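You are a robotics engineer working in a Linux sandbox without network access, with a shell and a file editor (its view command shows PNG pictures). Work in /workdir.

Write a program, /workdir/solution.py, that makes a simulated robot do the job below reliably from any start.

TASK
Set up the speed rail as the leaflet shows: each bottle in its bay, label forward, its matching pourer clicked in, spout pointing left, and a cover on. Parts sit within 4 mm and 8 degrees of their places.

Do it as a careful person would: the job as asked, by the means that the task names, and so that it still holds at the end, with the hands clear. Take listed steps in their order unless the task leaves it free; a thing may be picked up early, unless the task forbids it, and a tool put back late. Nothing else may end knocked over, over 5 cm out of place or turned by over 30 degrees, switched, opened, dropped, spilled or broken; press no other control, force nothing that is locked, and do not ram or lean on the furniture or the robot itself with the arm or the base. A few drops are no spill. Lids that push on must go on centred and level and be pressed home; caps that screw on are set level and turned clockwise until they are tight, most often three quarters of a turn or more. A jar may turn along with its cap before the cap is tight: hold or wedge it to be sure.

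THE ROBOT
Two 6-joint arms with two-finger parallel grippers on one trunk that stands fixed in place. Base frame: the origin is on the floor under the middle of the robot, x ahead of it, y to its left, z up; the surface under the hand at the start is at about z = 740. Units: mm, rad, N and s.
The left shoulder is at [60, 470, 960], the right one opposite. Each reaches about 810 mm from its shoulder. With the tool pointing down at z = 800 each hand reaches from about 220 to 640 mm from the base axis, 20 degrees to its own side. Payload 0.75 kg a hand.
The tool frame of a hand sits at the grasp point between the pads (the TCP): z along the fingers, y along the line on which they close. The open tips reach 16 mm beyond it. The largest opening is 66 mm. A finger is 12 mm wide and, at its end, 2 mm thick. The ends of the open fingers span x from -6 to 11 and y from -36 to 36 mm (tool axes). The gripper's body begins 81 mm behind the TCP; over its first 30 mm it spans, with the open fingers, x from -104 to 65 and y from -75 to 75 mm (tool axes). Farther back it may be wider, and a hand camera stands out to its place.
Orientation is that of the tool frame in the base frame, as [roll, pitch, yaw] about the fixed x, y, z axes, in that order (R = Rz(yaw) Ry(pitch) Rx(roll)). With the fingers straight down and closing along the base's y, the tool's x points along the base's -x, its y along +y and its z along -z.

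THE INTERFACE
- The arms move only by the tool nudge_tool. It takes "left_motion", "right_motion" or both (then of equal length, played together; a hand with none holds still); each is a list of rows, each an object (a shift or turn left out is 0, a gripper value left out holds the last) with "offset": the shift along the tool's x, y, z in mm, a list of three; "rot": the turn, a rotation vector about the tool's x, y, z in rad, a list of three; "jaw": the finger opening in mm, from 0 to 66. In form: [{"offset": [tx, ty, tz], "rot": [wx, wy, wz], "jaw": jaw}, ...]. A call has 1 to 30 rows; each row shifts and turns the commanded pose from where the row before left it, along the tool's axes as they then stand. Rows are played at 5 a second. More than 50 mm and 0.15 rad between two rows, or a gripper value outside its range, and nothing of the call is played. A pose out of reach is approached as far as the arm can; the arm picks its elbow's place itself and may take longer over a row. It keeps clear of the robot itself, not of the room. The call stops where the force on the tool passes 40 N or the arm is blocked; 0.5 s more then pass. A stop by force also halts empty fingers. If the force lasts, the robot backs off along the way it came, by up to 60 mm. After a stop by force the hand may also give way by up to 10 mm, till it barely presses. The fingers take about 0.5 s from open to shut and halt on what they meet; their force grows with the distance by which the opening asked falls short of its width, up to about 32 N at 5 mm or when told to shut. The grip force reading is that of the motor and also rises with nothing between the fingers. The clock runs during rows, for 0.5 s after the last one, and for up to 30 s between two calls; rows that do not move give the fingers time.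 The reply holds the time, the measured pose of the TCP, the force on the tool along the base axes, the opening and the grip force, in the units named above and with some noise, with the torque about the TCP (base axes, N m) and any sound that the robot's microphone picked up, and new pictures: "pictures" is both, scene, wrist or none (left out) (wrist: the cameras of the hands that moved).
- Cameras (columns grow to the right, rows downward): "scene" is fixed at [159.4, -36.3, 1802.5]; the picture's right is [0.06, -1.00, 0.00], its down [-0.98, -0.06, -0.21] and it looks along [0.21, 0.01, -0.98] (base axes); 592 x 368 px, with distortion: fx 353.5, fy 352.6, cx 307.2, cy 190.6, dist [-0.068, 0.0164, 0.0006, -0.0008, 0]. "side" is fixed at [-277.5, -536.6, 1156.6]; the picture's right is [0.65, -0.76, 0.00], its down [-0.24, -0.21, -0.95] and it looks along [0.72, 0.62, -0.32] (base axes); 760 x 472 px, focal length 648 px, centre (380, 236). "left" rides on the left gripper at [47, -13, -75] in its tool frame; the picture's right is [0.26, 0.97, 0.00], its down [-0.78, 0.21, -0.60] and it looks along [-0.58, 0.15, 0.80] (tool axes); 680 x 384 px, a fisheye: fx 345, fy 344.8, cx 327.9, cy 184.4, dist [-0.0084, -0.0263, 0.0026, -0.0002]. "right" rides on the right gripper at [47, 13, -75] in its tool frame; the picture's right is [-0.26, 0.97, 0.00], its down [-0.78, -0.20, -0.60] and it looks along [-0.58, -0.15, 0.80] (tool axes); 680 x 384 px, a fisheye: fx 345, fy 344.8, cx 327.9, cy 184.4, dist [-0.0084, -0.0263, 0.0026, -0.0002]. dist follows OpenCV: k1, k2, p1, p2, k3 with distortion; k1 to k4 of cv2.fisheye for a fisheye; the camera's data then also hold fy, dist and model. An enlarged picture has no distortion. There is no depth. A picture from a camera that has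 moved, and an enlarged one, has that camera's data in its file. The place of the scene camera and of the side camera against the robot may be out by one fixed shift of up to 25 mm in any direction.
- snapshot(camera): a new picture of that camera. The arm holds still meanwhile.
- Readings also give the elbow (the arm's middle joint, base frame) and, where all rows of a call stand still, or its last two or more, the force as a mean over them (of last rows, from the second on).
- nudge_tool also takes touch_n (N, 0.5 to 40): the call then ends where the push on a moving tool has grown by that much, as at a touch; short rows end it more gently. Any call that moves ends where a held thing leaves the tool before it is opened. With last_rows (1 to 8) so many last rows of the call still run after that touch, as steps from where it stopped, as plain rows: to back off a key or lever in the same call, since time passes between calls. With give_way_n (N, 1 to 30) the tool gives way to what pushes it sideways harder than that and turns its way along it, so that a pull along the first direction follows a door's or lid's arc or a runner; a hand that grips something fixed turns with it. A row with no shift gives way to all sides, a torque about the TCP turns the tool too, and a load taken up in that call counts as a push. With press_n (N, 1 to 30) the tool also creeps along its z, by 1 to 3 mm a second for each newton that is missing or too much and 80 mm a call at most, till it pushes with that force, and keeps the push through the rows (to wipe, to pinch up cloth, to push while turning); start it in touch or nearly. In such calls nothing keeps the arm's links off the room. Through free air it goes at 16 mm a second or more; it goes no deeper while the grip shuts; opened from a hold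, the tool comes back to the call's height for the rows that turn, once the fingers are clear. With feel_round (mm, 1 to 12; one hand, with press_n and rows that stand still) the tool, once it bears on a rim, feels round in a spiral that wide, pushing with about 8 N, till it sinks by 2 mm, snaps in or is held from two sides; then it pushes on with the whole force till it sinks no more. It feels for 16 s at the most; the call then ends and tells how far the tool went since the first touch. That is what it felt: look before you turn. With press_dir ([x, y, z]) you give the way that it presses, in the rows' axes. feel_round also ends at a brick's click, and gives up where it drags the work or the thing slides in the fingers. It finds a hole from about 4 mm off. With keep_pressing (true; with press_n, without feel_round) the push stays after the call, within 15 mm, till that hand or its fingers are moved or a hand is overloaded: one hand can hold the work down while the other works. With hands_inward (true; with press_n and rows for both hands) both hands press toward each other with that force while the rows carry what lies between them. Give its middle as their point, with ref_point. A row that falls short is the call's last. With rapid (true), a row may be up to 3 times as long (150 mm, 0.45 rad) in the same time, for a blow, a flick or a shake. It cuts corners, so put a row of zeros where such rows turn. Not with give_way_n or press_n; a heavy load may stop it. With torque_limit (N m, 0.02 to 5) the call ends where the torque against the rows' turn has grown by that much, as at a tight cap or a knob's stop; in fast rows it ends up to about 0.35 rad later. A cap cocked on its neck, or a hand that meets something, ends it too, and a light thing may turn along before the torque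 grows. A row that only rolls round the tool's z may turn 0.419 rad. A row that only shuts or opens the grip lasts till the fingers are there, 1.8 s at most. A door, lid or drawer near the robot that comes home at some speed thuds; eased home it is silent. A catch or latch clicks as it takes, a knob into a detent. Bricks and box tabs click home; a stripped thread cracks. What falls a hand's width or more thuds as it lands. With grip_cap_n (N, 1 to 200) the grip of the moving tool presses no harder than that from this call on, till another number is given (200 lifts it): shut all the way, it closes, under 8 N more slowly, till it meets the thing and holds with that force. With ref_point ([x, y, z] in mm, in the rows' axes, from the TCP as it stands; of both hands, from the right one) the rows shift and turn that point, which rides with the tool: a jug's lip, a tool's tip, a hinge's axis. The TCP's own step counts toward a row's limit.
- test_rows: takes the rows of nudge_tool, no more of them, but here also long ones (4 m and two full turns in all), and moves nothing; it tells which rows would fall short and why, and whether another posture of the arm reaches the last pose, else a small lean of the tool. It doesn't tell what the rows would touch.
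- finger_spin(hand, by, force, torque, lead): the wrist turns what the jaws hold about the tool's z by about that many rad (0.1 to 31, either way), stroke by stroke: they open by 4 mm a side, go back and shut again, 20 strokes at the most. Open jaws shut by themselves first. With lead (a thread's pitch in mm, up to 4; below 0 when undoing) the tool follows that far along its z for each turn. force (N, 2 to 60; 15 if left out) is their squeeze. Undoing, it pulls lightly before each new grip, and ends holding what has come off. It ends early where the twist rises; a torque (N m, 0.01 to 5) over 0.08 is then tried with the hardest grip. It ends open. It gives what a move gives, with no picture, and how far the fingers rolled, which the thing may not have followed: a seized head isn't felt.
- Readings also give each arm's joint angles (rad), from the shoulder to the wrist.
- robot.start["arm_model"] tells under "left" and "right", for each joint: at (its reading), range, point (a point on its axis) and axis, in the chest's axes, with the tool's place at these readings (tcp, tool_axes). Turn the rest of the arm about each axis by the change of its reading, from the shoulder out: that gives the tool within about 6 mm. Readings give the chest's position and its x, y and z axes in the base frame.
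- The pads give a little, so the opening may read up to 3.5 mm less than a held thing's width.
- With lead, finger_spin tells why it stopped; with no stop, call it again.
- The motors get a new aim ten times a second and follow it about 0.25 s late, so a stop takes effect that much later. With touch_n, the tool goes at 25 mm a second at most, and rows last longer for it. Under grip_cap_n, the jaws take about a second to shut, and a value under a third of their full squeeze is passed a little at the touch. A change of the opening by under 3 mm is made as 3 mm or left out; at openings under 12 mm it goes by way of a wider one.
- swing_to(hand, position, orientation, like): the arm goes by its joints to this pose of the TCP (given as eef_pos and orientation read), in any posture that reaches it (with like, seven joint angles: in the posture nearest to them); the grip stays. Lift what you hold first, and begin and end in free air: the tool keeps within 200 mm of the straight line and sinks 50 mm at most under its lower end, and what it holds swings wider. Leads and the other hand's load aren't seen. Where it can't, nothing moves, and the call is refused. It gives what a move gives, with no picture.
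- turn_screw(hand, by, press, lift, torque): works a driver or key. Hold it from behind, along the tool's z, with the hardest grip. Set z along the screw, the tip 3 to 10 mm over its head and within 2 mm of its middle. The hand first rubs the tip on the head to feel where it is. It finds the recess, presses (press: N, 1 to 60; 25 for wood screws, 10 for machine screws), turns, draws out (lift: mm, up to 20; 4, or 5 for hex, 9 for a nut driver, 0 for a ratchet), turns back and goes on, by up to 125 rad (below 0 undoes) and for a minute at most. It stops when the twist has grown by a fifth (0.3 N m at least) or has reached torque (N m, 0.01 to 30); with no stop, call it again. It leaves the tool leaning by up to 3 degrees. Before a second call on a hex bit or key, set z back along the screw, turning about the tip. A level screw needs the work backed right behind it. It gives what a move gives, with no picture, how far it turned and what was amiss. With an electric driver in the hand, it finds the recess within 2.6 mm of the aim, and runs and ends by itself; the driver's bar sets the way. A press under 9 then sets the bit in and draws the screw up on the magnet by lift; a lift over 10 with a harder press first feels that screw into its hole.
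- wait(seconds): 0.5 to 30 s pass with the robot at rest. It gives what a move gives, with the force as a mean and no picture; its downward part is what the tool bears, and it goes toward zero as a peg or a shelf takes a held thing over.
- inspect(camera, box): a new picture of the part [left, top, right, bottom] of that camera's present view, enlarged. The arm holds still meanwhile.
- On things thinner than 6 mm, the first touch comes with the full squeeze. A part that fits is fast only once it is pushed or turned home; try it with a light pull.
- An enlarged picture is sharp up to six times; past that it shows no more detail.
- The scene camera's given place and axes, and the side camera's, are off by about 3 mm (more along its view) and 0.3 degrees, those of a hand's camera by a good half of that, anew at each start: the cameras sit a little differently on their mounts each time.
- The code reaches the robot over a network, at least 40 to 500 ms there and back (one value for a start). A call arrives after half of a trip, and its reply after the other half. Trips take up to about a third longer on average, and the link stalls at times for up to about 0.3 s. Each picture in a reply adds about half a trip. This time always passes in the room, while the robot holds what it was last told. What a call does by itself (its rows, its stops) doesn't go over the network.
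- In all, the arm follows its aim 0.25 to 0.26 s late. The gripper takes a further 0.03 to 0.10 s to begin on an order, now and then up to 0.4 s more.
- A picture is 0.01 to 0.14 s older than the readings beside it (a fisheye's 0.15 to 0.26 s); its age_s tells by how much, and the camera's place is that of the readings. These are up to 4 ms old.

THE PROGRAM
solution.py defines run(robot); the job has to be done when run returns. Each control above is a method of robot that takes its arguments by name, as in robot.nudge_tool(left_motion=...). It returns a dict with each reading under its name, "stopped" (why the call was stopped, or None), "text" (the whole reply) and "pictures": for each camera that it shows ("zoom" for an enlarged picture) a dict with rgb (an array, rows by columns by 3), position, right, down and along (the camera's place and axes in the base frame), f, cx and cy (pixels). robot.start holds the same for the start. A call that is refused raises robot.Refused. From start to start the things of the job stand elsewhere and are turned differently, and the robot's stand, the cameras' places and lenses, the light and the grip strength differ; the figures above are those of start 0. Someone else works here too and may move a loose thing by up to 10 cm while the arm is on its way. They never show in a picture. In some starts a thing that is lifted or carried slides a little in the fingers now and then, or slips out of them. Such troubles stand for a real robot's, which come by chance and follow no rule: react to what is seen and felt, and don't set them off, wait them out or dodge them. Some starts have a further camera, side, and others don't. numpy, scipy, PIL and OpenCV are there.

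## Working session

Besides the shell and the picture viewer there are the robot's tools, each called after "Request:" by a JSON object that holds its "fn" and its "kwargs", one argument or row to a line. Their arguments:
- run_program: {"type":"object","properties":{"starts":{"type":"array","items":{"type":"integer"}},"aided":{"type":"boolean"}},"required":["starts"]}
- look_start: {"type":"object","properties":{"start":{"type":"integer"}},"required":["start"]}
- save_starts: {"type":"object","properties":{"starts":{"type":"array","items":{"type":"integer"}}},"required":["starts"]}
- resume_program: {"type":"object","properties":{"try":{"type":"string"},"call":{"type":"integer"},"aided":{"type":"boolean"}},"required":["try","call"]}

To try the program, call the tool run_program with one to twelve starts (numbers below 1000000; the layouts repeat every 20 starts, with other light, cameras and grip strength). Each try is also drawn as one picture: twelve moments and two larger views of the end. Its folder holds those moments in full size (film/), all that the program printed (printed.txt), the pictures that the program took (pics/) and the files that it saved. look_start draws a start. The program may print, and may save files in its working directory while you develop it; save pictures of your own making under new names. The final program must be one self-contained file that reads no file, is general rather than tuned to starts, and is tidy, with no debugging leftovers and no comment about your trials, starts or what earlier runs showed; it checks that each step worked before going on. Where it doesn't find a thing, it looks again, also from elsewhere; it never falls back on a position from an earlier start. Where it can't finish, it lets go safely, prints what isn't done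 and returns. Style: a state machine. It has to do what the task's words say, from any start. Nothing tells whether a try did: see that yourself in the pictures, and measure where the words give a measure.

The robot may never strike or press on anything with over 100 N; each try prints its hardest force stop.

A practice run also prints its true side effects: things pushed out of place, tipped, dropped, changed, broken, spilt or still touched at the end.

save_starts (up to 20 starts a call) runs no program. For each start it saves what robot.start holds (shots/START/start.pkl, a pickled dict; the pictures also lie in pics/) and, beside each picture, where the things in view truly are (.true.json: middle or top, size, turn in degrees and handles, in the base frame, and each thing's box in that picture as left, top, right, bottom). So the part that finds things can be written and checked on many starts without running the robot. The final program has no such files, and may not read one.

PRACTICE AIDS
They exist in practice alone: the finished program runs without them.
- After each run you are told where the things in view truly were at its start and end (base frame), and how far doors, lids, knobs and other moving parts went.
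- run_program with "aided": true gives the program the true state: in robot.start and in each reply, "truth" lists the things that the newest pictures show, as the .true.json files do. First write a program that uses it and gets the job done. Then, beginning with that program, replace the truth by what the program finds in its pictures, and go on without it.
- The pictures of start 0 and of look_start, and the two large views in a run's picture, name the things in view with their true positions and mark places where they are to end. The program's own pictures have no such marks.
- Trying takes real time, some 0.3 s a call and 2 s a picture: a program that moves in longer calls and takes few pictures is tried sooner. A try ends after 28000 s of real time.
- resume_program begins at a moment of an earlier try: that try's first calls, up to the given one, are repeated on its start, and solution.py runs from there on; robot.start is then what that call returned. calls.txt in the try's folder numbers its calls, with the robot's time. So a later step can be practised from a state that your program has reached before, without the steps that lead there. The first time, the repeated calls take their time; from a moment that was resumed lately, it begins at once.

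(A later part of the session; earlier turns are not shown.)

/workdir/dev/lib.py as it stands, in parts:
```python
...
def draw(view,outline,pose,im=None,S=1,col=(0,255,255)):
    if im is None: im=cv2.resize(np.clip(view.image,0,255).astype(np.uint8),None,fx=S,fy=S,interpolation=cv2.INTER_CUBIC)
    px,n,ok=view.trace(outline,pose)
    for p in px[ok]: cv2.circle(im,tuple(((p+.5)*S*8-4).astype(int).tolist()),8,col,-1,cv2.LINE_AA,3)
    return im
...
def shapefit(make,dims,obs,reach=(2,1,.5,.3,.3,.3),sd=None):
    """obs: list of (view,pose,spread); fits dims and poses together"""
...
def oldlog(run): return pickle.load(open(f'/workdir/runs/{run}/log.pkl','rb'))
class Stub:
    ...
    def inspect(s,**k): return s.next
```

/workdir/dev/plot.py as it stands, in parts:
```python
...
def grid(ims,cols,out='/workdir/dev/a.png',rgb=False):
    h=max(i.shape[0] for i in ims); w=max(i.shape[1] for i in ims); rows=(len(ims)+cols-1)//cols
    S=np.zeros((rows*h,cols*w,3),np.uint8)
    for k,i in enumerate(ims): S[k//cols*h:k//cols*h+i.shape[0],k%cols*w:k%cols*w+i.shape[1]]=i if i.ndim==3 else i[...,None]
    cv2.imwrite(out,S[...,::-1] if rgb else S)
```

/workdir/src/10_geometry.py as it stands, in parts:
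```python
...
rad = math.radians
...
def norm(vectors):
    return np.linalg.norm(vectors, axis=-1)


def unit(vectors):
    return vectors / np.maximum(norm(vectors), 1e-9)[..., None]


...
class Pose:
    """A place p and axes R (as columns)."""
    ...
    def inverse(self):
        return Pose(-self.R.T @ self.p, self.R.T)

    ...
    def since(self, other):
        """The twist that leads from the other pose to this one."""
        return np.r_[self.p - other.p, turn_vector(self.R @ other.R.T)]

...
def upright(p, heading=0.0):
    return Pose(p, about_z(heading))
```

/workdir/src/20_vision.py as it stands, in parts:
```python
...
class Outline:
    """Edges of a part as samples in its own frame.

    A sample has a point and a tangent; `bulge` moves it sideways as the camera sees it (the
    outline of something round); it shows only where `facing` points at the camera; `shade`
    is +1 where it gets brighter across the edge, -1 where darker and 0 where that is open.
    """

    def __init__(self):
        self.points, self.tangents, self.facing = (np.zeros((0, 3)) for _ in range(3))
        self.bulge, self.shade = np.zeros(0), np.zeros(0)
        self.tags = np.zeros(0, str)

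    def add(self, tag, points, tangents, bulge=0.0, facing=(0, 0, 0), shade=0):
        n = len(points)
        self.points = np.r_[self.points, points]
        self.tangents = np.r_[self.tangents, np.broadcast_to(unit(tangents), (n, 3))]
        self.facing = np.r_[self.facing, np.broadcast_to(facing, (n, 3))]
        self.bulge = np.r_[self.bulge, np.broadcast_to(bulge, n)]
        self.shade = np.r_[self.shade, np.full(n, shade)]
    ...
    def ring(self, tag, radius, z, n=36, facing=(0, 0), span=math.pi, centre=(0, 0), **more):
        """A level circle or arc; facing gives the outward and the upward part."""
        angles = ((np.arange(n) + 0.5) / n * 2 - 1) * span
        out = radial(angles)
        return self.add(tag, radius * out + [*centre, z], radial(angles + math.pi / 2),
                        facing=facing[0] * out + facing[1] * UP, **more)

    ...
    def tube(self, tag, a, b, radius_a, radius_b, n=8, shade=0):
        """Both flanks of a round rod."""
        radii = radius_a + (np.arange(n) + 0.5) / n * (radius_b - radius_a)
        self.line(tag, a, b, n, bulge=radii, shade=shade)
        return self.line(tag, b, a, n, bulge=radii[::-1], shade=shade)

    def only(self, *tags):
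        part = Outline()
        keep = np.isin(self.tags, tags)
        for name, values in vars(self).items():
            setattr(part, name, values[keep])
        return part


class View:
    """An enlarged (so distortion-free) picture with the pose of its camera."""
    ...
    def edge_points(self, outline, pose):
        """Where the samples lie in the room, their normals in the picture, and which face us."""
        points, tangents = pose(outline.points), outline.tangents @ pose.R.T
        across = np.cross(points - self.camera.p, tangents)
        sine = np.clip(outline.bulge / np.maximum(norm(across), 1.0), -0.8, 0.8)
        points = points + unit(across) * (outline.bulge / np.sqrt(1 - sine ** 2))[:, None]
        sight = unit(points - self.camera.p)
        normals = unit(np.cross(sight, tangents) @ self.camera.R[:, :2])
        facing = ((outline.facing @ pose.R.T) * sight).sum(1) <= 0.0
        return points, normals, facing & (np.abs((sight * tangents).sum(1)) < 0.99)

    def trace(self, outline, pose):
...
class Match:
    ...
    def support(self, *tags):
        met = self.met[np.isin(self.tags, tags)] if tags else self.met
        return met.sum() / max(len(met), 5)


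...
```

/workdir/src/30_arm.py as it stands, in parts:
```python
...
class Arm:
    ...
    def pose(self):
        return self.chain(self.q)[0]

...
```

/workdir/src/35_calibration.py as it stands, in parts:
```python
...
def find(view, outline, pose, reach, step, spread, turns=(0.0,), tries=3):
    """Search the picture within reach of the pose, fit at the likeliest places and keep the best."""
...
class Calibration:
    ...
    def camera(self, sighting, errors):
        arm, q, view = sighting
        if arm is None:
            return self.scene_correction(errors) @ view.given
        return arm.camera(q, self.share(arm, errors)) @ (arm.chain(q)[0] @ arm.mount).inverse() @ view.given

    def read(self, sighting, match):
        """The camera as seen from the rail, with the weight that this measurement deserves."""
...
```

```bash
cd /workdir; cat dev/plot.py | head -40; cat dev/v.py; ls runs/008_start0 runs/008_start0/pics runs/011_start0/pics runs/007_start0/pics runs/012_start0/pics | head -120; cat shots/0/pics/000_scene.true.json | head -c 3500
```

```text
import numpy as np, cv2
COL=[(200,0,0),(0,0,220),(0,150,0),(200,0,200),(0,150,200),(0,0,0)]
def plot(series,title='',W=300,H=220,line=False):
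    im=np.full((H,W,3),255,np.uint8)
    X=np.concatenate([np.asarray(s[0],float) for s in series]); Y=np.concatenate([np.asarray(s[1],float) for s in series])
    x0,x1,y0,y1=X.min(),X.max()+1e-9,Y.min(),Y.max()+1e-9
    f=lambda x,y:(int(38+(x-x0)/(x1-x0)*(W-45)),int(H-16-(y-y0)/(y1-y0)*(H-34)))
    if x0<0<x1: cv2.line(im,f(0,y0),f(0,y1),(190,)*3)
    if y0<0<y1: cv2.line(im,f(x0,0),f(x1,0),(190,)*3)
    for k,(xs,ys) in enumerate(series):
        P=[f(x,y) for x,y in zip(xs,ys)]
        for p in P: cv2.circle(im,p,2,COL[k%6],-1)
        if line: cv2.polylines(im,[np.array(P)],False,COL[k%6])
    for t,p in ((title,(40,11)),(f'{y1:.3g}',(0,22)),(f'{y0:.3g}',(0,H-16)),(f'{x0:.3g}',(36,H-3)),(f'{x1:.3g}',(W-40,H-3))): cv2.putText(im,t,p,0,.38,(0,0,0))
    return im
def grid(ims,cols,out='/workdir/dev/a.png',rgb=False):
    h=max(i.shape[0] for i in ims); w=max(i.shape[1] for i in ims); rows=(len(ims)+cols-1)//cols
    S=np.zeros((rows*h,cols*w,3),np.uint8)
    for k,i in enumerate(ims): S[k//cols*h:k//cols*h+i.shape[0],k%cols*w:k%cols*w+i.shape[1]]=i if i.ndim==3 else i[...,None]
    cv2.imwrite(out,S[...,::-1] if rgb else S)
import sys, cv2, numpy as np
# usage: v.py out scale files...
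def sheet(out, files, scale=1, cols=2, crop=None):
    ims=[]
    for f in files:
        im=cv2.imread(f)
        if crop: im=im[crop[1]:crop[3],crop[0]:crop[2]]
        im=cv2.resize(im,None,fx=scale,fy=scale,interpolation=cv2.INTER_CUBIC if scale>1 else cv2.INTER_AREA)
        cv2.putText(im,f[-28:],(3,12),cv2.FONT_HERSHEY_SIMPLEX,0.4,(0,255,255),1)
        ims.append(im)
    h=max(i.shape[0] for i in ims); w=max(i.shape[1] for i in ims)
    rows=(len(ims)+cols-1)//cols
    S=np.zeros((rows*h,cols*w,3),np.uint8)
    for k,i in enumerate(ims):
        S[k//cols*h:k//cols*h+i.shape[0],k%cols*w:k%cols*w+i.shape[1]]=i
    cv2.imwrite(out,S)
if __name__=='__main__':
    import argparse
    a=argparse.ArgumentParser(); a.add_argument('out'); a.add_argument('files',nargs='+'); a.add_argument('-s',type=float,default=1); a.add_argument('-c',type=int,default=2); a.add_argument('--crop',default=None)
    a=a.parse_args()
    sheet(a.out,a.files,a.s,a.c,[int(x) for x in a.crop.split(',')] if a.crop else None)
runs/007_start0/pics:
000_left.json
000_left.png
000_right.json
000_right.png
000_scene.json
000_scene.png
000_side.json
000_side.png
005_zoom.json
005_zoom.png
010_zoom.json
010_zoom.png
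016_zoom.json
016_zoom.png
018_zoom.json
018_zoom.png
019_zoom.json
019_zoom.png
021_zoom.json
021_zoom.png
028_zoom.json
028_zoom.png
029_zoom.json
029_zoom.png
031_zoom.json
031_zoom.png
040_zoom.json
040_zoom.png
042_zoom.json
042_zoom.png
044_zoom.json
044_zoom.png
045_zoom.json
045_zoom.png

runs/008_start0:
calls.txt
film
film.png
log.pkl
out.txt
pics
printed.txt
solution.py

runs/008_start0/pics:
049_left.json
049_left.png
050_side.json
050_side.png
051_scene.json
051_scene.png
054_zoom.json
054_zoom.png
059_zoom.json
059_zoom.png
064_zoom.json
064_zoom.png
066_zoom.json
066_zoom.png
069_zoom.json
069_zoom.png
079_zoom.json
079_zoom.png
080_zoom.json
080_zoom.png
085_zoom.json
085_zoom.png
086_zoom.json
086_zoom.png
091_zoom.json
091_zoom.png
092_zoom.json
092_zoom.png
098_zoom.json
098_zoom.png
099_zoom.json
099_zoom.png
104_zoom.json
104_zoom.png
105_zoom.json
105_zoom.png
109_zoom.json
109_zoom.png
114_zoom.json
114_zoom.png
121_zoom.json
121_zoom.png
124_zoom.json
124_zoom.png
133_zoom.json
133_zoom.png
134_zoom.json
134_zoom.png
140_zoom.json
140_zoom.png
141_zoom.json
141_zoom.png
148_zoom.json
148_zoom.png
149_zoom.json
149_zoom.png
152_zoom.json
152_zoom.png
153_zoom.json
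153_zoom.png
156_zoom.json
156_zoom.png

runs/011_start0/pics:
049_left.json
049_left.png
050_side.json
050_side.png
051_scene.json
051_scene.png
056_zoom.json
056_zoom.png
060_zoom.json
{"time_s": 0.0, "things": [{"name": "gin batch bottle", "centre": [605.0, -235.0, 820.0], "size": [56.0, 56.0, 160.0], "yaw": -22.0, "tilt": 0, "foot_top_z": [740.0, 900.0], "box": [366, 105, 391, 139]}, {"name": "dust cover", "centre": [318.0, 90.0, 771.0], "size": [33.0, 33.0, 62.0], "yaw": 146.0, "tilt": 0, "foot_top_z": [740.0, 802.0], "box": [257, 207, 271, 220]}, {"name": "rum batch bottle", "centre": [412.0, 362.0, 820.0], "size": [56.0, 56.0, 160.0], "yaw": 23.0, "tilt": 0, "foot_top_z": [740.0, 900.0], "box": [155, 161, 178, 179]}, {"name": "dust cover", "centre": [365.0, 7.0, 771.0], "size": [33.0, 33.0, 62.0], "yaw": 121.0, "tilt": 0, "foot_top_z": [740.0, 802.0], "box": [288, 192, 299, 206]}, {"name": "lime batch bottle", "centre": [356.0, -255.0, 820.0], "size": [56.0, 56.0, 160.0], "yaw": -109.0, "tilt": 0, "foot_top_z": [740.0, 900.0]}, {"name": "dust cover", "centre": [250.0, -121.0, 771.0], "size": [33.0, 33.0, 62.0], "yaw": 132.0, "tilt": 0, "foot_top_z": [740.0, 802.0], "box": [329, 234, 342, 246]}, {"name": "syrup batch bottle", "centre": [514.0, 360.0, 820.0], "size": [56.0, 56.0, 160.0], "yaw": -89.0, "tilt": 0, "foot_top_z": [740.0, 900.0], "box": [162, 125, 194, 156]}, {"name": "dust cover", "centre": [228.0, -62.0, 771.0], "size": [33.0, 33.0, 62.0], "yaw": -92.0, "tilt": 0, "foot_top_z": [740.0, 802.0], "box": [309, 240, 321, 253]}, {"name": "berry batch bottle", "centre": [285.0, 402.0, 820.0], "size": [56.0, 56.0, 160.0], "yaw": 71.0, "tilt": 0, "foot_top_z": [740.0, 900.0], "box": [144, 211, 171, 228]}, {"name": "dust cover", "centre": [271.0, -252.0, 771.0],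 "size": [33.0, 33.0, 62.0], "yaw": -16.0, "tilt": 0, "foot_top_z": [740.0, 802.0], "box": [374, 229, 388, 242]}, {"name": "blue pourer", "centre": [220.0, 125.0, 789.0], "size": [34.0, 34.0, 81.0], "yaw": -60.0, "tilt": 0, "foot_top_z": [748.0, 829.0], "box": [242, 239, 256, 252]}, {"name": "red pourer", "centre": [221.0, 21.0, 789.0], "size": [34.0, 34.0, 81.0], "yaw": -140.0, "tilt": 0, "foot_top_z": [748.0, 829.0], "box": [280, 241, 291, 253]}, {"name": "green pourer", "centre": [219.0, 229.0, 789.0], "size": [34.0, 34.0, 81.0], "yaw": -15.0, "tilt": 0, "foot_top_z": [748.0, 829.0], "box": [206, 237, 220, 250]}, {"name": "yellow pourer", "centre": [220.0, 177.0, 789.0], "size": [34.0, 34.0, 81.0], "yaw": -90.0, "tilt": 0, "foot_top_z": [748.0, 829.0], "box": [223, 238, 237, 251]}, {"name": "purple pourer", "centre": [220.0, 73.0, 789.0], "size": [34.0, 34.0, 81.0], "yaw": -110.0, "tilt": 0, "foot_top_z": [748.0, 829.0], "box": [262, 240, 273, 253]}, {"name": "pourer block", "centre": [220.0, 125.0, 756.0], "size": [256.0, 44.0, 32.0], "yaw": -90.0, "tilt": 0, "foot_top_z": [740.0, 772.0], "box": [205, 236, 295, 256]}]}
```

View /workdir/start0/pics/000_side.png

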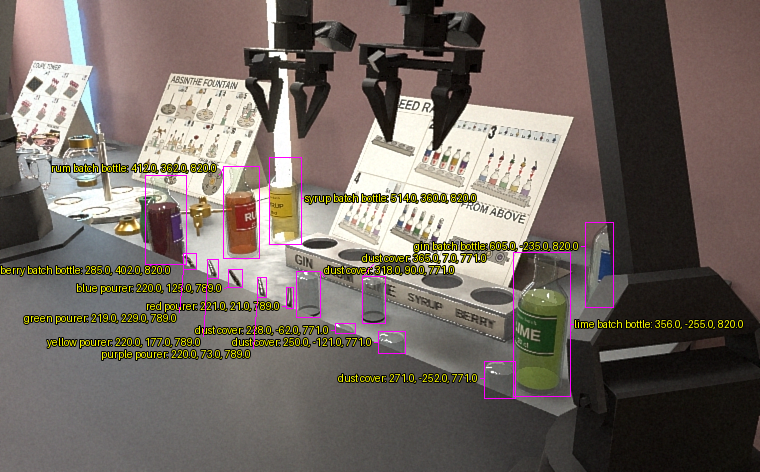

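```bash
cd /workdir; python dev/v.py dev/a.png runs/008_start0/pics/*_zoom.png -s 0.4 -c 6; python - <<'E'
import cv2
print(cv2.imread('/workdir/dev/a.png').shape)
E
ls runs/011_start0/pics; python dev/v.py dev/b.png runs/011_start0/pics/*_zoom.png -s 0.5 -c 4
```

```text
(1360, 1824, 3)
049_left.json
049_left.png
050_side.json
050_side.png
051_scene.json
051_scene.png
056_zoom.json
056_zoom.png
060_zoom.json
060_zoom.png
```

View /workdir/dev/a.png

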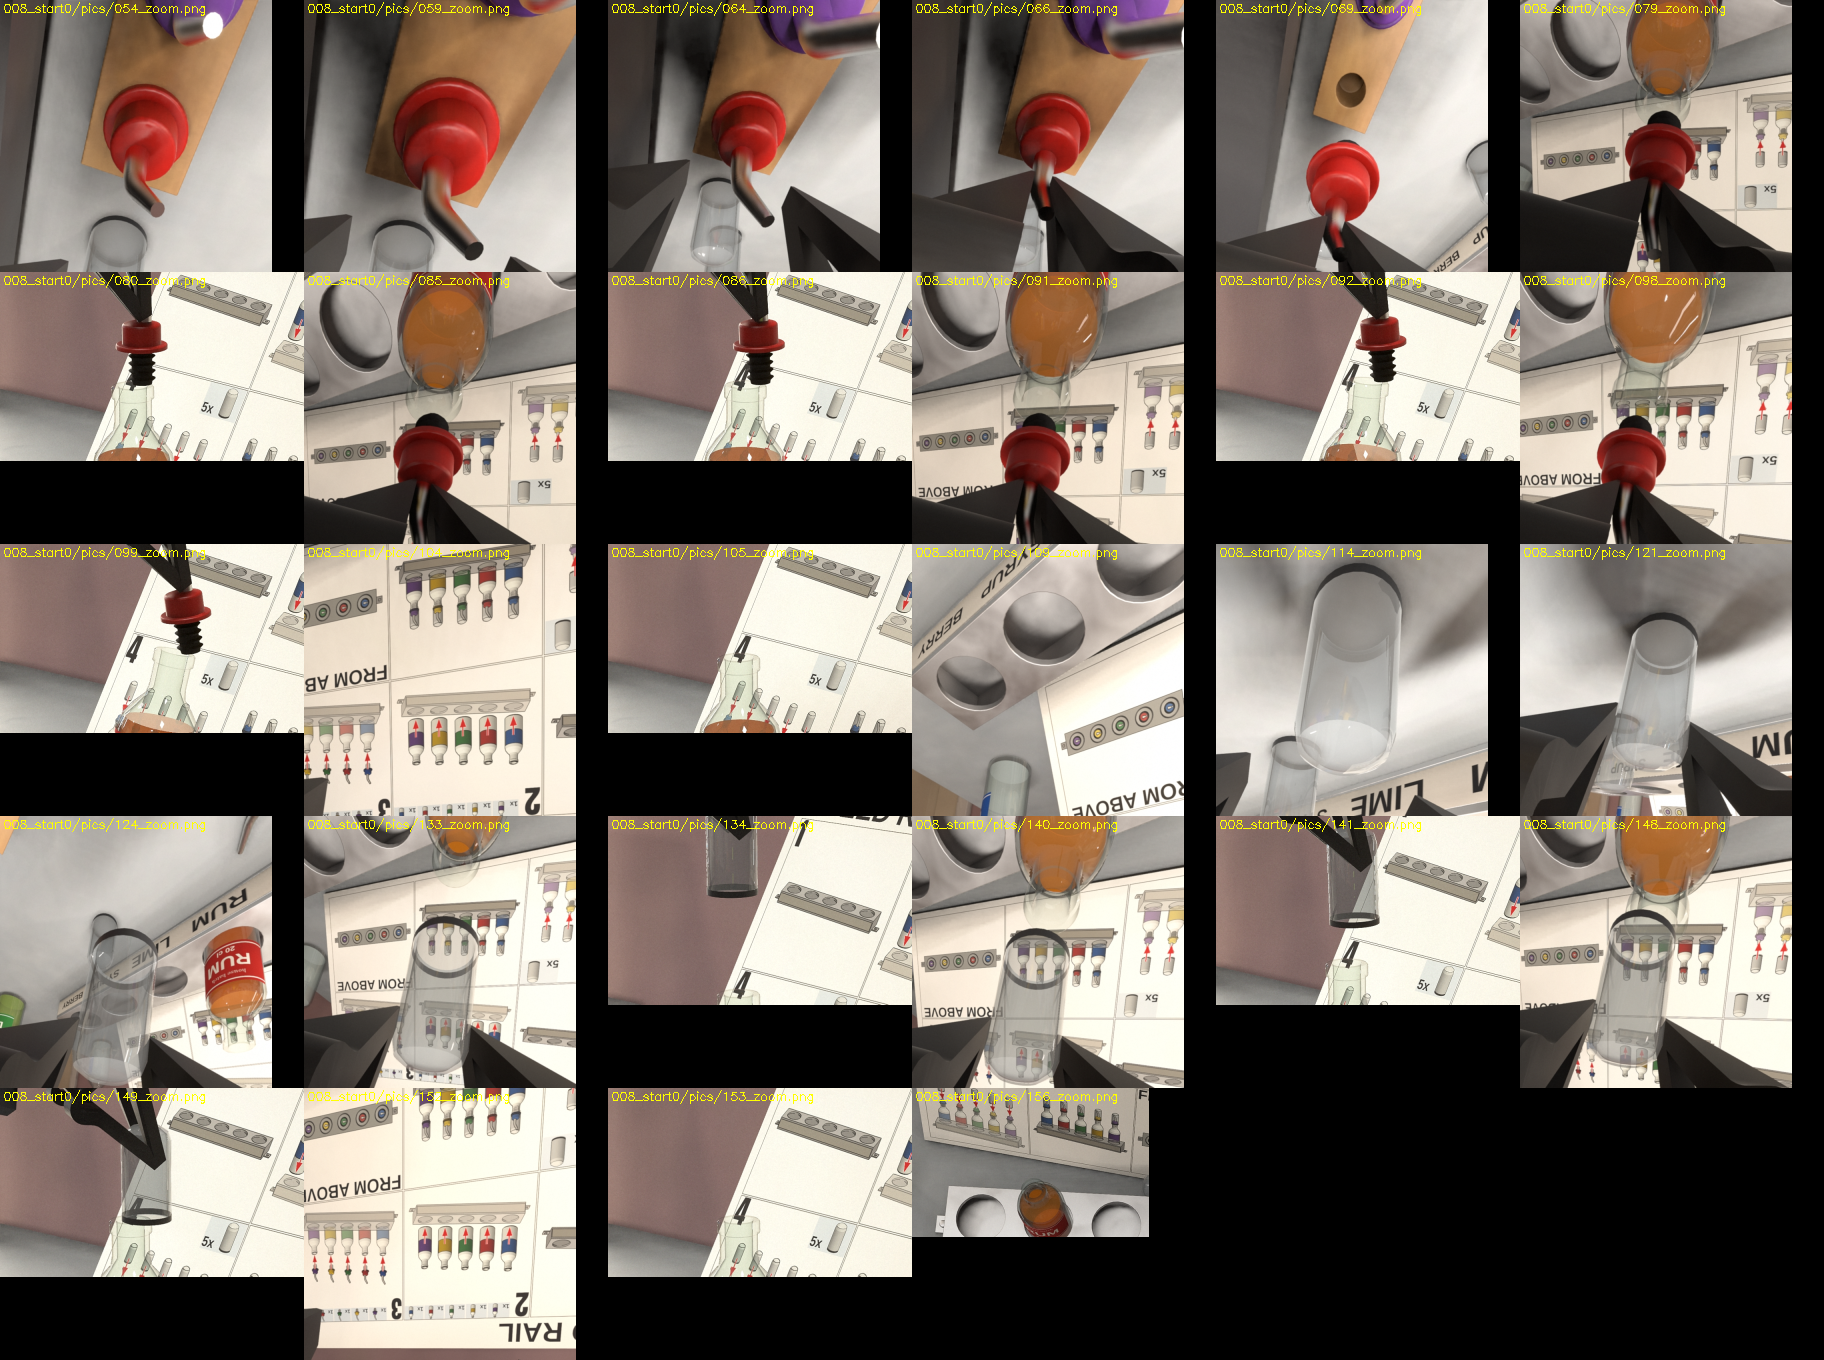

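```bash
cd /workdir; python - <<'E'
import cv2,numpy as np
fs=['008_start0/pics/059','008_start0/pics/069','011_start0/pics/056','011_start0/pics/060']
ims=[cv2.resize(cv2.imread(f'runs/{f}_zoom.png'),(600,600)) for f in fs]
a=cv2.imread('runs/008_start0/pics/099_zoom.png'); print(a.shape); ims.append(cv2.resize(a[60:360,330:630],(600,600),interpolation=cv2.INTER_CUBIC))
a=cv2.imread('runs/008_start0/pics/149_zoom.png'); ims.append(cv2.resize(a[70:470,160:560],(600,600),interpolation=cv2.INTER_CUBIC))
cv2.imwrite('dev/a.png',np.vstack([np.hstack(ims[:3]),np.hstack(ims[3:])]))
E
python - <<'E'
import pickle
for r in ('008_start0','011_start0','007_start0'):
    L=pickle.load(open(f'/workdir/runs/{r}/log.pkl','rb'))
    print(r,len(L),len(L[1]))
    for i,e in enumerate(L[1]):
        o=e[-1]
        if isinstance(o,dict) and 'zoom' in o.get('pictures',{}): print(i,e[0],e[1] if len(e)>3 else '',e[-2], [k for k in o if k not in('pictures','text') and not k.startswith(('left','right'))])
E
```

```text
(472, 760, 3)
008_start0 2 90
5 inspect pourer {'camera': 'left', 'box': [240, 0, 400, 40]} ['stopped', '3.73 times; it has an f, cx and cy of its own', 'truth', 'true', 'tool']
9 inspect pourer {'camera': 'left', 'box': [244, 0, 444, 71]} ['stopped', '2.94 times; it has an f, cx and cy of its own', 'truth', 'true', 'tool']
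13 inspect pourer {'camera': 'left', 'box': [190, 0, 490, 149]} ['stopped', '1.87 times; it has an f, cx and cy of its own', 'truth', 'true', 'tool']
15 inspect pourer {'camera': 'left', 'box': [192, 0, 492, 149]} ['stopped', '1.86 times; it has an f, cx and cy of its own', 'truth', 'true', 'tool']
17 inspect held {'camera': 'left', 'box': [203, 0, 503, 40]} ['stopped', '1.85 times; it has an f, cx and cy of its own', 'truth', 'true', 'tool']
25 inspect held {'camera': 'left', 'box': [167, 0, 507, 120]} ['stopped', '1.60 times; it has an f, cx and cy of its own', 'truth', 'true', 'tool']
26 inspect side {'camera': 'side', 'box': [302, 134, 428, 213]} ['stopped', '5.97 times; it has an f, cx and cy of its own', 'truth']
30 inspect held {'camera': 'left', 'box': [183, 0, 523, 40]} ['stopped', '1.59 times; it has an f, cx and cy of its own', 'truth', 'true', 'tool']
31 inspect side {'camera': 'side', 'box': [302, 134, 428, 213]} ['stopped', '5.97 times; it has an f, cx and cy of its own', 'truth']
35 inspect held {'camera': 'left', 'box': [184, 0, 524, 40]} ['stopped', '1.59 times; it has an f, cx and cy of its own', 'truth', 'true', 'tool']
36 inspect side {'camera': 'side', 'box': [302, 134, 428, 213]} ['stopped', '5.97 times; it has an f, cx and cy of its own', 'truth']
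41 inspect held {'camera': 'left', 'box': [196, 0, 536, 40]} ['stopped', '1.57 times; it has an f, cx and cy of its own', 'truth', 'true', 'tool']
42 inspect side {'camera': 'side', 'box': [302, 134, 428, 213]} ['stopped', '5.97 times; it has an f, cx and cy of its own', 'truth']
46 inspect stand {'camera': 'left', 'box': [253, 0, 453, 40]} ['stopped', '2.92 times; it has an f, cx and cy of its own', 'truth', 'true', 'tool']
47 inspect side {'camera': 'side', 'box': [302, 134, 428, 213]} ['stopped', '5.97 times; it has an f, cx and cy of its own', 'truth']
50 inspect cover {'camera': 'left', 'box': [258, 0, 438, 40]} ['stopped', '3.28 times; it has an f, cx and cy of its own', 'truth', 'true', 'tool']
54 inspect cover {'camera': 'left', 'box': [222, 0, 482, 40]} ['stopped', '2.19 times; it has an f, cx and cy of its own', 'truth', 'true', 'tool']
60 inspect cover {'camera': 'left', 'box': [170, 0, 510, 157]} ['stopped', '1.60 times; it has an f, cx and cy of its own', 'truth', 'true', 'tool']
62 inspect held {'camera': 'left', 'box': [190, 0, 530, 40]} ['stopped', '1.58 times; it has an f, cx and cy of its own', 'truth', 'true', 'tool']
69 inspect held {'camera': 'left', 'box': [173, 0, 513, 65]} ['stopped', '1.60 times; it has an f, cx and cy of its own', 'truth', 'true', 'tool']
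70 inspect side {'camera': 'side', 'box': [302, 108, 428, 186]} ['stopped', '6.03 times; it has an f, cx and cy of its own', 'truth']
75 inspect held {'camera': 'left', 'box': [190, 0, 530, 40]} ['stopped', '1.58 times; it has an f, cx and cy of its own', 'truth', 'true', 'tool']
76 inspect side {'camera': 'side', 'box': [302, 120, 428, 199]} ['stopped', '5.97 times; it has an f, cx and cy of its own', 'truth']
82 inspect held {'camera': 'left', 'box': [194, 0, 534, 90]} ['stopped', '1.57 times; it has an f, cx and cy of its own', 'truth', 'true', 'tool']
83 inspect side {'camera': 'side', 'box': [302, 127, 428, 205]} ['stopped', '6.03 times; it has an f, cx and cy of its own', 'truth']
86 inspect stand {'camera': 'left', 'box': [241, 0, 461, 40]} ['stopped', '2.64 times; it has an f, cx and cy of its own', 'truth', 'true', 'tool']
87 inspect side {'camera': 'side', 'box': [302, 127, 428, 205]} ['stopped', '6.03 times; it has an f, cx and cy of its own', 'truth']
89 inspect  {'camera': 'scene', 'box': [200, 110, 298, 171]} ['stopped', '5.98 times; it has an f, cx and cy of its own', 'truth']
011_start0 2 13
6 inspect pourer {'camera': 'left', 'box': [253, 0, 413, 108]} ['stopped', '3.73 times; it has an f, cx and cy of its own', 'truth', 'true', 'tool']
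10 inspect pourer {'camera': 'left', 'box': [221, 0, 441, 167]} ['stopped', '2.66 times; it has an f, cx and cy of its own', 'truth', 'true', 'tool']
007_start0 2 39
3 inspect bottle {'camera': 'left', 'box': [214, 0, 474, 40]} ['stopped', '2.20 times; it has an f, cx and cy of its own', 'truth', 'true', 'tool']
7 inspect bottle {'camera': 'left', 'box': [180, 0, 520, 40]} ['stopped', '1.59 times; it has an f, cx and cy of its own', 'truth', 'true', 'tool']
12 inspect bottle {'camera': 'left', 'box': [153, 0, 553, 40]} ['stopped', '1.28 times; it has an f, cx and cy of its own', 'truth', 'true', 'tool']
14 inspect bottle {'camera': 'left', 'box': [154, 0, 554, 40]} ['stopped', '1.28 times; it has an f, cx and cy of its own', 'truth', 'true', 'tool']
15 inspect side {'camera': 'side', 'box': [184, 163, 310, 241]} ['stopped', '6.03 times; it has an f, cx and cy of its own', 'truth']
17 inspect bottle {'camera': 'left', 'box': [141, 0, 541, 40]} ['stopped', '1.30 times; it has an f, cx and cy of its own', 'truth', 'true', 'tool']
22 inspect held {'camera': 'left', 'box': [160, 0, 560, 40]} ['stopped', '1.27 times; it has an f, cx and cy of its own', 'truth', 'true', 'tool']
23 inspect side {'camera': 'side', 'box': [302, 187, 428, 265]} ['stopped', '6.03 times; it has an f, cx and cy of its own', 'truth']
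25 inspect side {'camera': 'side', 'box': [302, 199, 428, 277]} ['stopped', '6.03 times; it has an f, cx and cy of its own', 'truth']
32 inspect held {'camera': 'left', 'box': [163, 0, 563, 40]} ['stopped', '1.27 times; it has an f, cx and cy of its own', 'truth', 'true', 'tool']
34 inspect stand {'camera': 'left', 'box': [161, 0, 561, 59]} ['stopped', '1.27 times; it has an f, cx and cy of its own', 'truth', 'true', 'tool']
36 inspect stand {'camera': 'left', 'box': [181, 0, 521, 40]} ['stopped', '1.59 times; it has an f, cx and cy of its own', 'truth', 'true', 'tool']
37 inspect neck {'camera': 'left', 'box': [278, 14, 398, 134]} ['stopped', '4.89 times; it has an f, cx and cy of its own', 'truth', 'true', 'tool']
```

View /workdir/dev/a.png

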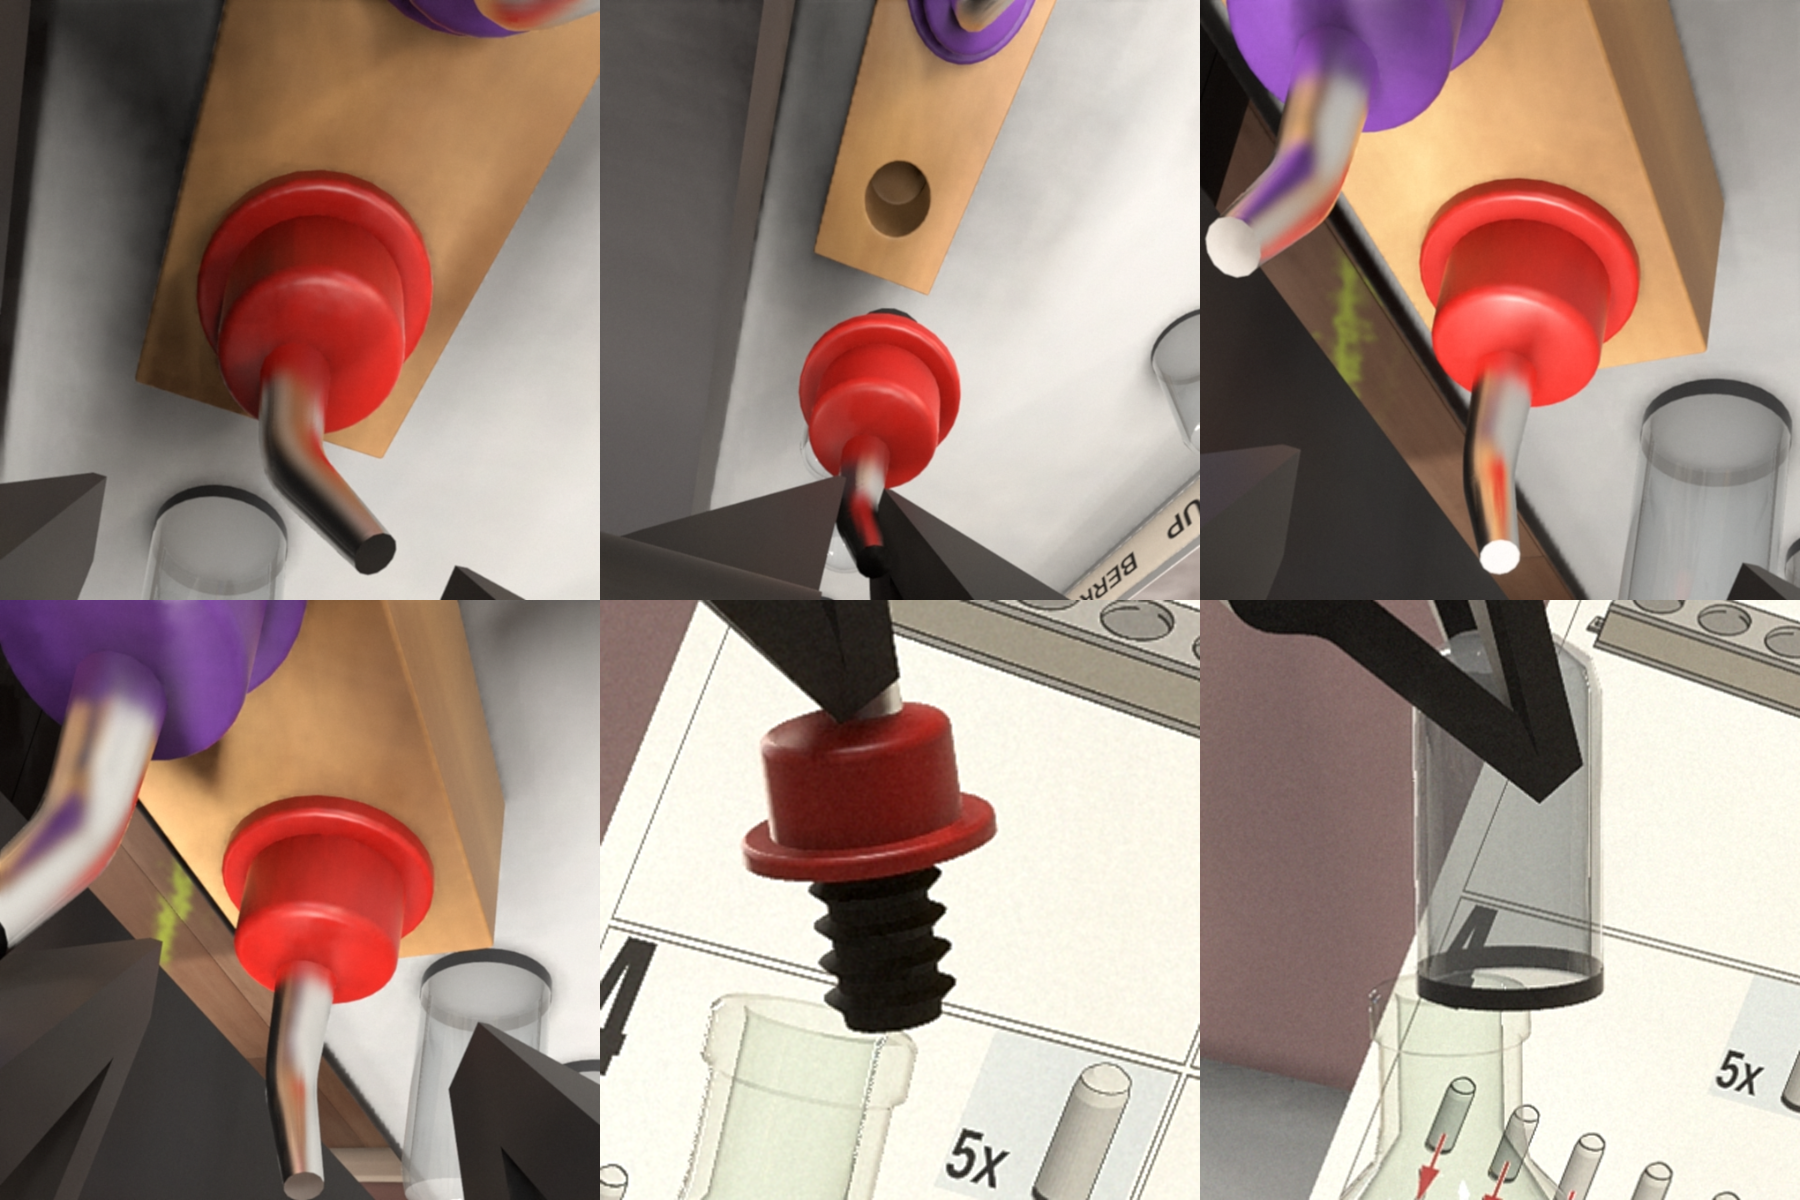

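```bash
cd /workdir; cat > dev/fit3.py <<'E'
exec(open('/workdir/dev/lib.py').read())
def pourer(rf=17,hf=3,rc=13,hc=18,rs=3.9,zb=38,rb=3.6,xt=10,zt=55,rt=2.8):
    o=Outline()
    o.ring('flange',rf,hf,36,facing=(-1,0.01)); o.ring('flange',rf,0,36,facing=(1,0))
    o.tube('collar',(0,0,hf+2),(0,0,hc-1),rc,rc,8); o.ring('collar',rc-.3,hc,36,facing=(-1,0)); o.ring('base',rc,hf,30,facing=(1,-.2))
    o.tube('spout',(0,0,hc+4),(0,0,zb-2),rs,rb,8); o.tube('spout',(xt*.1,0,zb+(zt-zb)*.1),(xt,0,zt),rb,rt,10)
    d=unit(np.array([xt,0,zt-zb])); e1=np.array([0,1.,0]); e2=np.cross(d,e1); a=np.arange(12)/12*math.tau
    o.add('tip',np.array([xt,0,zt])+rt*(np.outer(np.cos(a),e1)+np.outer(np.sin(a),e2)),np.outer(-np.sin(a),e1)+np.outer(np.cos(a),e2))
    return o
obs=[]
def oldview(o):
    pic=o['pictures']['zoom']; v=View(pic); return v
for run,idx in (('008_start0',(5,9,13)),('011_start0',(6,10))):
    st,log=oldlog(run)
    for i in idx:
        o=log[i][-1]; v=oldview(o); t=o['true']
        if i==idx[0]: print(type(t), t if not isinstance(t,dict) else t.keys())
        v.camera=Pose(t['position'],np.array([t['right'],t['down'],t['along']]).T)
        p=upright([221,21,772],rad(-140+180))
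        m=find(v,pourer(),p,8,1.,[5,5,3,.02,.02,.1])
        obs.append((v,m.pose,[3,3,3,.01,.01,.05])); print(m.pose.since(p),m.support())
import inspect
dims={k:v.default for k,v in inspect.signature(pourer).parameters.items()}
d,poses,mets=shapefit(pourer,dims,obs,sd=dict(rf=.05)); print(d); print(mets); print([p.since(upright([221,21,772],rad(40))) for p in poses])
grid([cv2.resize(draw(o[0],pourer(**d),p),(500,500)) for o,p in zip(obs,poses)],3,rgb=True)
E
python dev/fit3.py
```

```text
<class 'dict'> dict_keys(['position', 'right', 'down', 'along', 'f', 'cx', 'cy', 'age_s', 'rgb'])
[ 4.91 -2.76 -7.37  0.04 -0.02 -0.1 ] 0.5301076746066471
[ 4.57 -1.49 -4.74  0.07  0.01  0.02] 0.5869243449280468
[ 4.58 -1.35 -4.2   0.1   0.02  0.03] 0.5271247219051896
<class 'dict'> dict_keys(['position', 'right', 'down', 'along', 'f', 'cx', 'cy', 'age_s', 'rgb'])
[ 2.89 -1.12 -0.92  0.03 -0.03  0.02] 0.6382875165442539
[ 3.45 -0.37 -0.24  0.04 -0.04  0.02] 0.5880798374433128
{'rf': 17.02, 'hf': 3.16, 'rc': 12.89, 'hc': 16.7, 'rs': 3.85, 'zb': 38.29, 'rb': 3.39, 'xt': 10.33, 'zt': 55.29, 'rt': 2.7}
[{'flange': 0.63, 'collar': 0.7, 'base': 0.52, 'spout': 0.56, 'tip': 0.87}, {'flange': 0.55, 'collar': 0.73, 'base': 0.76, 'spout': 0.63, 'tip': 0.89}, {'flange': 0.49, 'collar': 0.58, 'base': 0.67, 'spout': 0.57, 'tip': 0.83}, {'flange': 0.66, 'collar': 0.66, 'base': 0.92, 'spout': 0.73, 'tip': 0.98}, {'flange': 0.58, 'collar': 0.7, 'base': 0.62, 'spout': 0.76, 'tip': 0.84}]
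[array([ 4.7 , -1.73, -4.89,  0.03, -0.03, -0.07]), array([ 4.41, -0.75, -2.75,  0.06, -0.01,  0.06]), array([ 4.56, -0.74, -2.57,  0.07,  0.  ,  0.09]), array([ 2.8 , -1.2 , -1.36,  0.04, -0.03,  0.05]), array([ 3.4 , -0.43, -0.55,  0.05, -0.04,  0.05])]
```

View /workdir/dev/a.png

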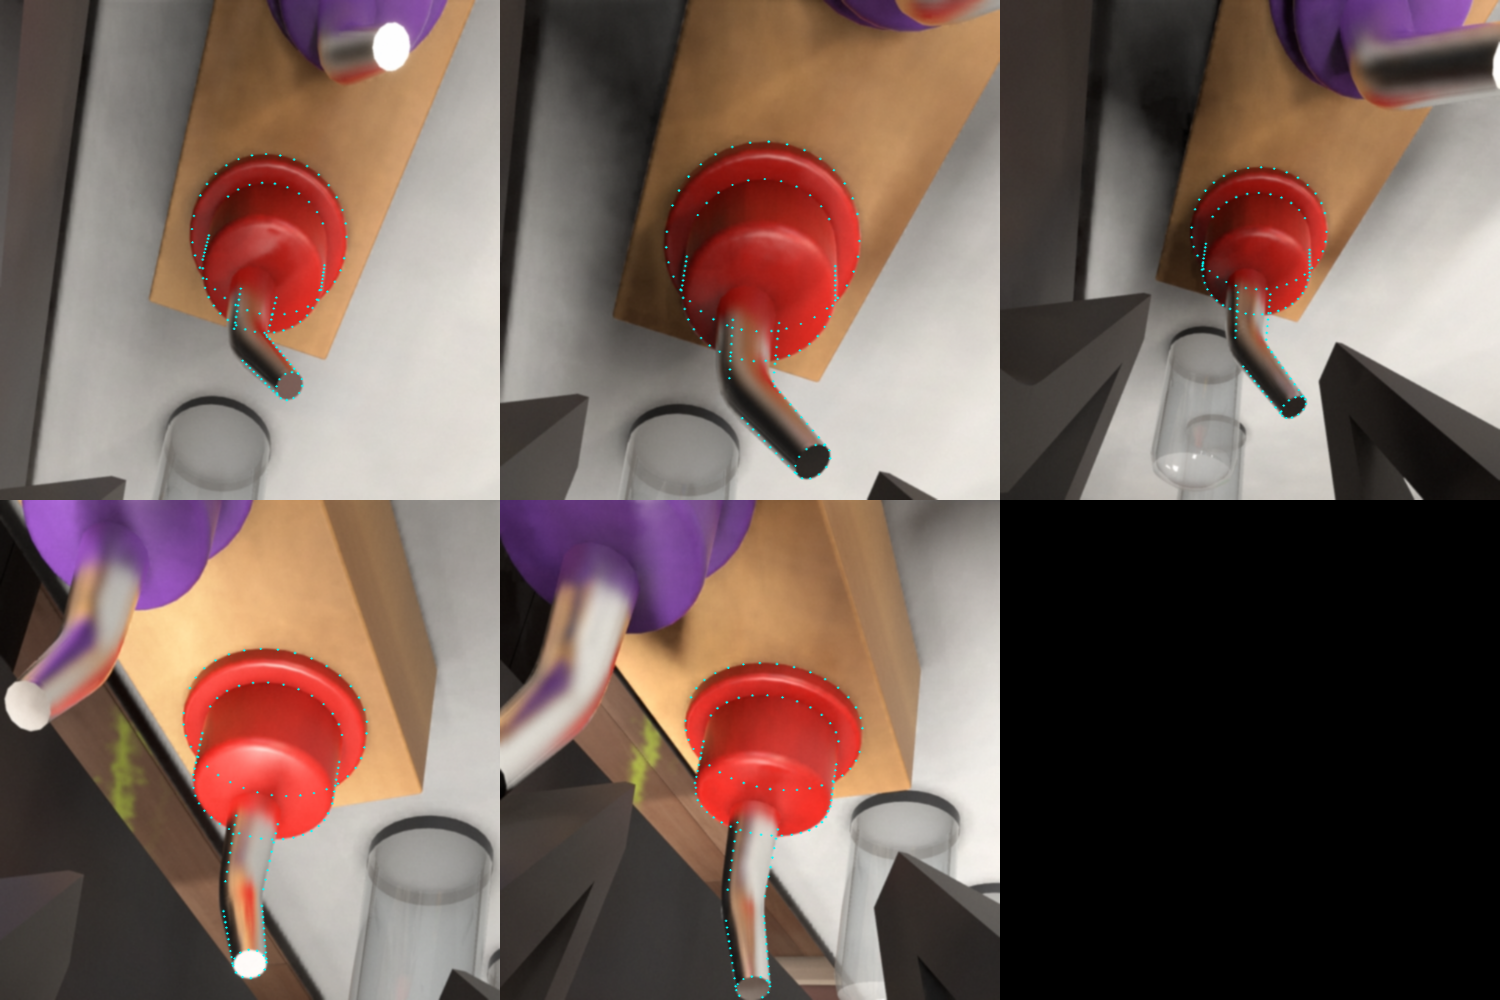

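```bash
cd /workdir; python - <<'E'
import re
p='src/20_vision.py'; s=open(p).read()
s=s.replace('''    is +1 where it gets brighter across the edge, -1 where darker and 0 where that is open.
    """

    def __init__(self):
''','''    is +1 where it gets brighter across the edge, -1 where darker and 0 where that is open.
    `cores` are upright cylinders (radius, bottom, top) that hide the samples behind them.
    """

    def __init__(self, cores=()):
        self.cores = cores
''')
s=s.replace('''        part = Outline()
        keep = np.isin(self.tags, tags)
        for name, values in vars(self).items():
            setattr(part, name, values[keep])
        return part
''','''        part = Outline(self.cores)
        keep = np.isin(self.tags, tags)
        for name in ("points", "tangents", "facing", "bulge", "shade", "tags"):
            setattr(part, name, getattr(self, name)[keep])
        return part

    def hidden(self, points, eye):
        hidden = np.zeros(len(points), bool)
        way = eye - points
        nearest = -(points * way)[:, :2].sum(1) / np.maximum((way * way)[:, :2].sum(1), 1e-9)
        for radius, *ends in self.cores:
            first, last = np.sort((np.array(ends)[:, None] - points[:, 2]) / (way[:, 2] + 1e-9), 0)
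            share = np.clip(nearest, np.maximum(first, 0), last)
            hidden |= (last > 0) & (norm((points + share[:, None] * way)[:, :2]) < radius)
        return hidden
''')
s=s.replace('''        facing = ((outline.facing @ pose.R.T) * sight).sum(1) <= 0.0
''','''        facing = ((outline.facing @ pose.R.T) * sight).sum(1) <= 0.0
        facing &= ~outline.hidden(*map(pose.inverse(), (points, self.camera.p)))
''')
open(p,'w').write(s)
E
cat > dev/fit3.py <<'E'
exec(open('/workdir/dev/lib.py').read())
import inspect
def pourer(rf=17,hf=3,rc=13,hc=17,rs=3.9,xs=-2,zb=38,rb=3.6,xt=10,zt=55,rt=2.8):
    o=Outline([(rc-.5,hf,hc-.5),(rf-.6,0,hf-.3)])
    o.ring('flange',rf-.2,hf-.4,36,facing=(-1,0.0)); o.ring('flange',rf,0.3,36,facing=(1,0))
    o.tube('collar',(0,0,hf+2),(0,0,hc-1),rc,rc,6); o.ring('collar',rc-.3,hc-.3,30,facing=(-1,0)); o.ring('base',rc,hf,30,facing=(1,0))
    o.tube('spout',(xs,0,hc+4),(xs,0,zb-2),rs,rb,8); o.tube('spout',(xs+(xt-xs)*.1,0,zb+(zt-zb)*.1),(xt,0,zt),rb,rt,10)
    d=unit(np.array([xt-xs,0,zt-zb])); e1=np.array([0,1.,0]); e2=np.cross(d,e1); a=np.arange(12)/12*math.tau
    o.add('tip',np.array([xt,0,zt])+rt*(np.outer(np.cos(a),e1)+np.outer(np.sin(a),e2)),np.outer(-np.sin(a),e1)+np.outer(np.cos(a),e2))
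    return o
obs=[]
def oldview(o):
    v=View(o['pictures']['zoom']); t=o['true']; v.camera=Pose(t['position'],np.array([t['right'],t['down'],t['along']]).T); return v
for run,idx in (('008_start0',(5,9,13)),('011_start0',(6,10))):
    st,log=oldlog(run)
    for i in idx:
        v=oldview(log[i][-1])
        p=upright([221,21,772],rad(-140+180))
        m=find(v,pourer(),p,8,1.,[5,5,3,.02,.02,.1])
        obs.append((v,Pose(m.pose.p,p.R),[3,3,3,.01,.01,.02])); print(m.pose.since(p),m.support())
dims={k:v.default for k,v in inspect.signature(pourer).parameters.items()}
d,poses,mets=shapefit(pourer,dims,obs,sd=dict(rf=.05)); print(d); print(mets); print([p.since(upright([221,21,772],rad(40))) for p in poses])
grid([cv2.resize(draw(o[0],pourer(**d),p),(500,500)) for o,p in zip(obs,poses)],3,rgb=True)
E
python dev/fit3.py
```

```text
[ 4.45 -1.51 -5.09  0.05 -0.    0.11] 0.6030897076712671
[ 4.44 -0.71 -1.91  0.01 -0.03 -0.2 ] 0.6659520748577634
[ 4.51 -0.79 -2.23  0.03  0.03 -0.47] 0.546344580608726
[ 2.53 -1.28 -1.79  0.06 -0.02  0.13] 0.6627613179746497
[ 3.51  0.12 -0.34  0.07 -0.03  0.13] 0.6202262648698729
{'rf': 17.03, 'hf': 3.33, 'rc': 12.84, 'hc': 16.3, 'rs': 4.47, 'xs': -1.81, 'zb': 37.08, 'rb': 3.39, 'xt': 9.08, 'zt': 55.11, 'rt': 3.03}
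[{'flange': 0.89, 'collar': 0.74, 'base': 0.5, 'spout': 0.48, 'tip': 0.16}, {'flange': 0.86, 'collar': 0.78, 'base': 0.73, 'spout': 0.49, 'tip': 0.3}, {'flange': 0.78, 'collar': 0.58, 'base': 0.66, 'spout': 0.49, 'tip': 0.23}, {'flange': 0.93, 'collar': 0.83, 'base': 0.91, 'spout': 0.51, 'tip': 0.32}, {'flange': 0.94, 'collar': 0.78, 'base': 0.59, 'spout': 0.53, 'tip': 0.08}]
[array([ 4.15, -0.19, -1.29, -0.01, -0.  , -0.01]), array([ 4.02, -0.07, -0.4 ,  0.  , -0.  ,  0.01]), array([ 4.22, -0.08, -0.31,  0.  , -0.  ,  0.  ]), array([ 3.13, -0.56, -0.13, -0.  , -0.01, -0.02]), array([ 3.31, -0.51,  0.03, -0.01, -0.01, -0.03])]
```

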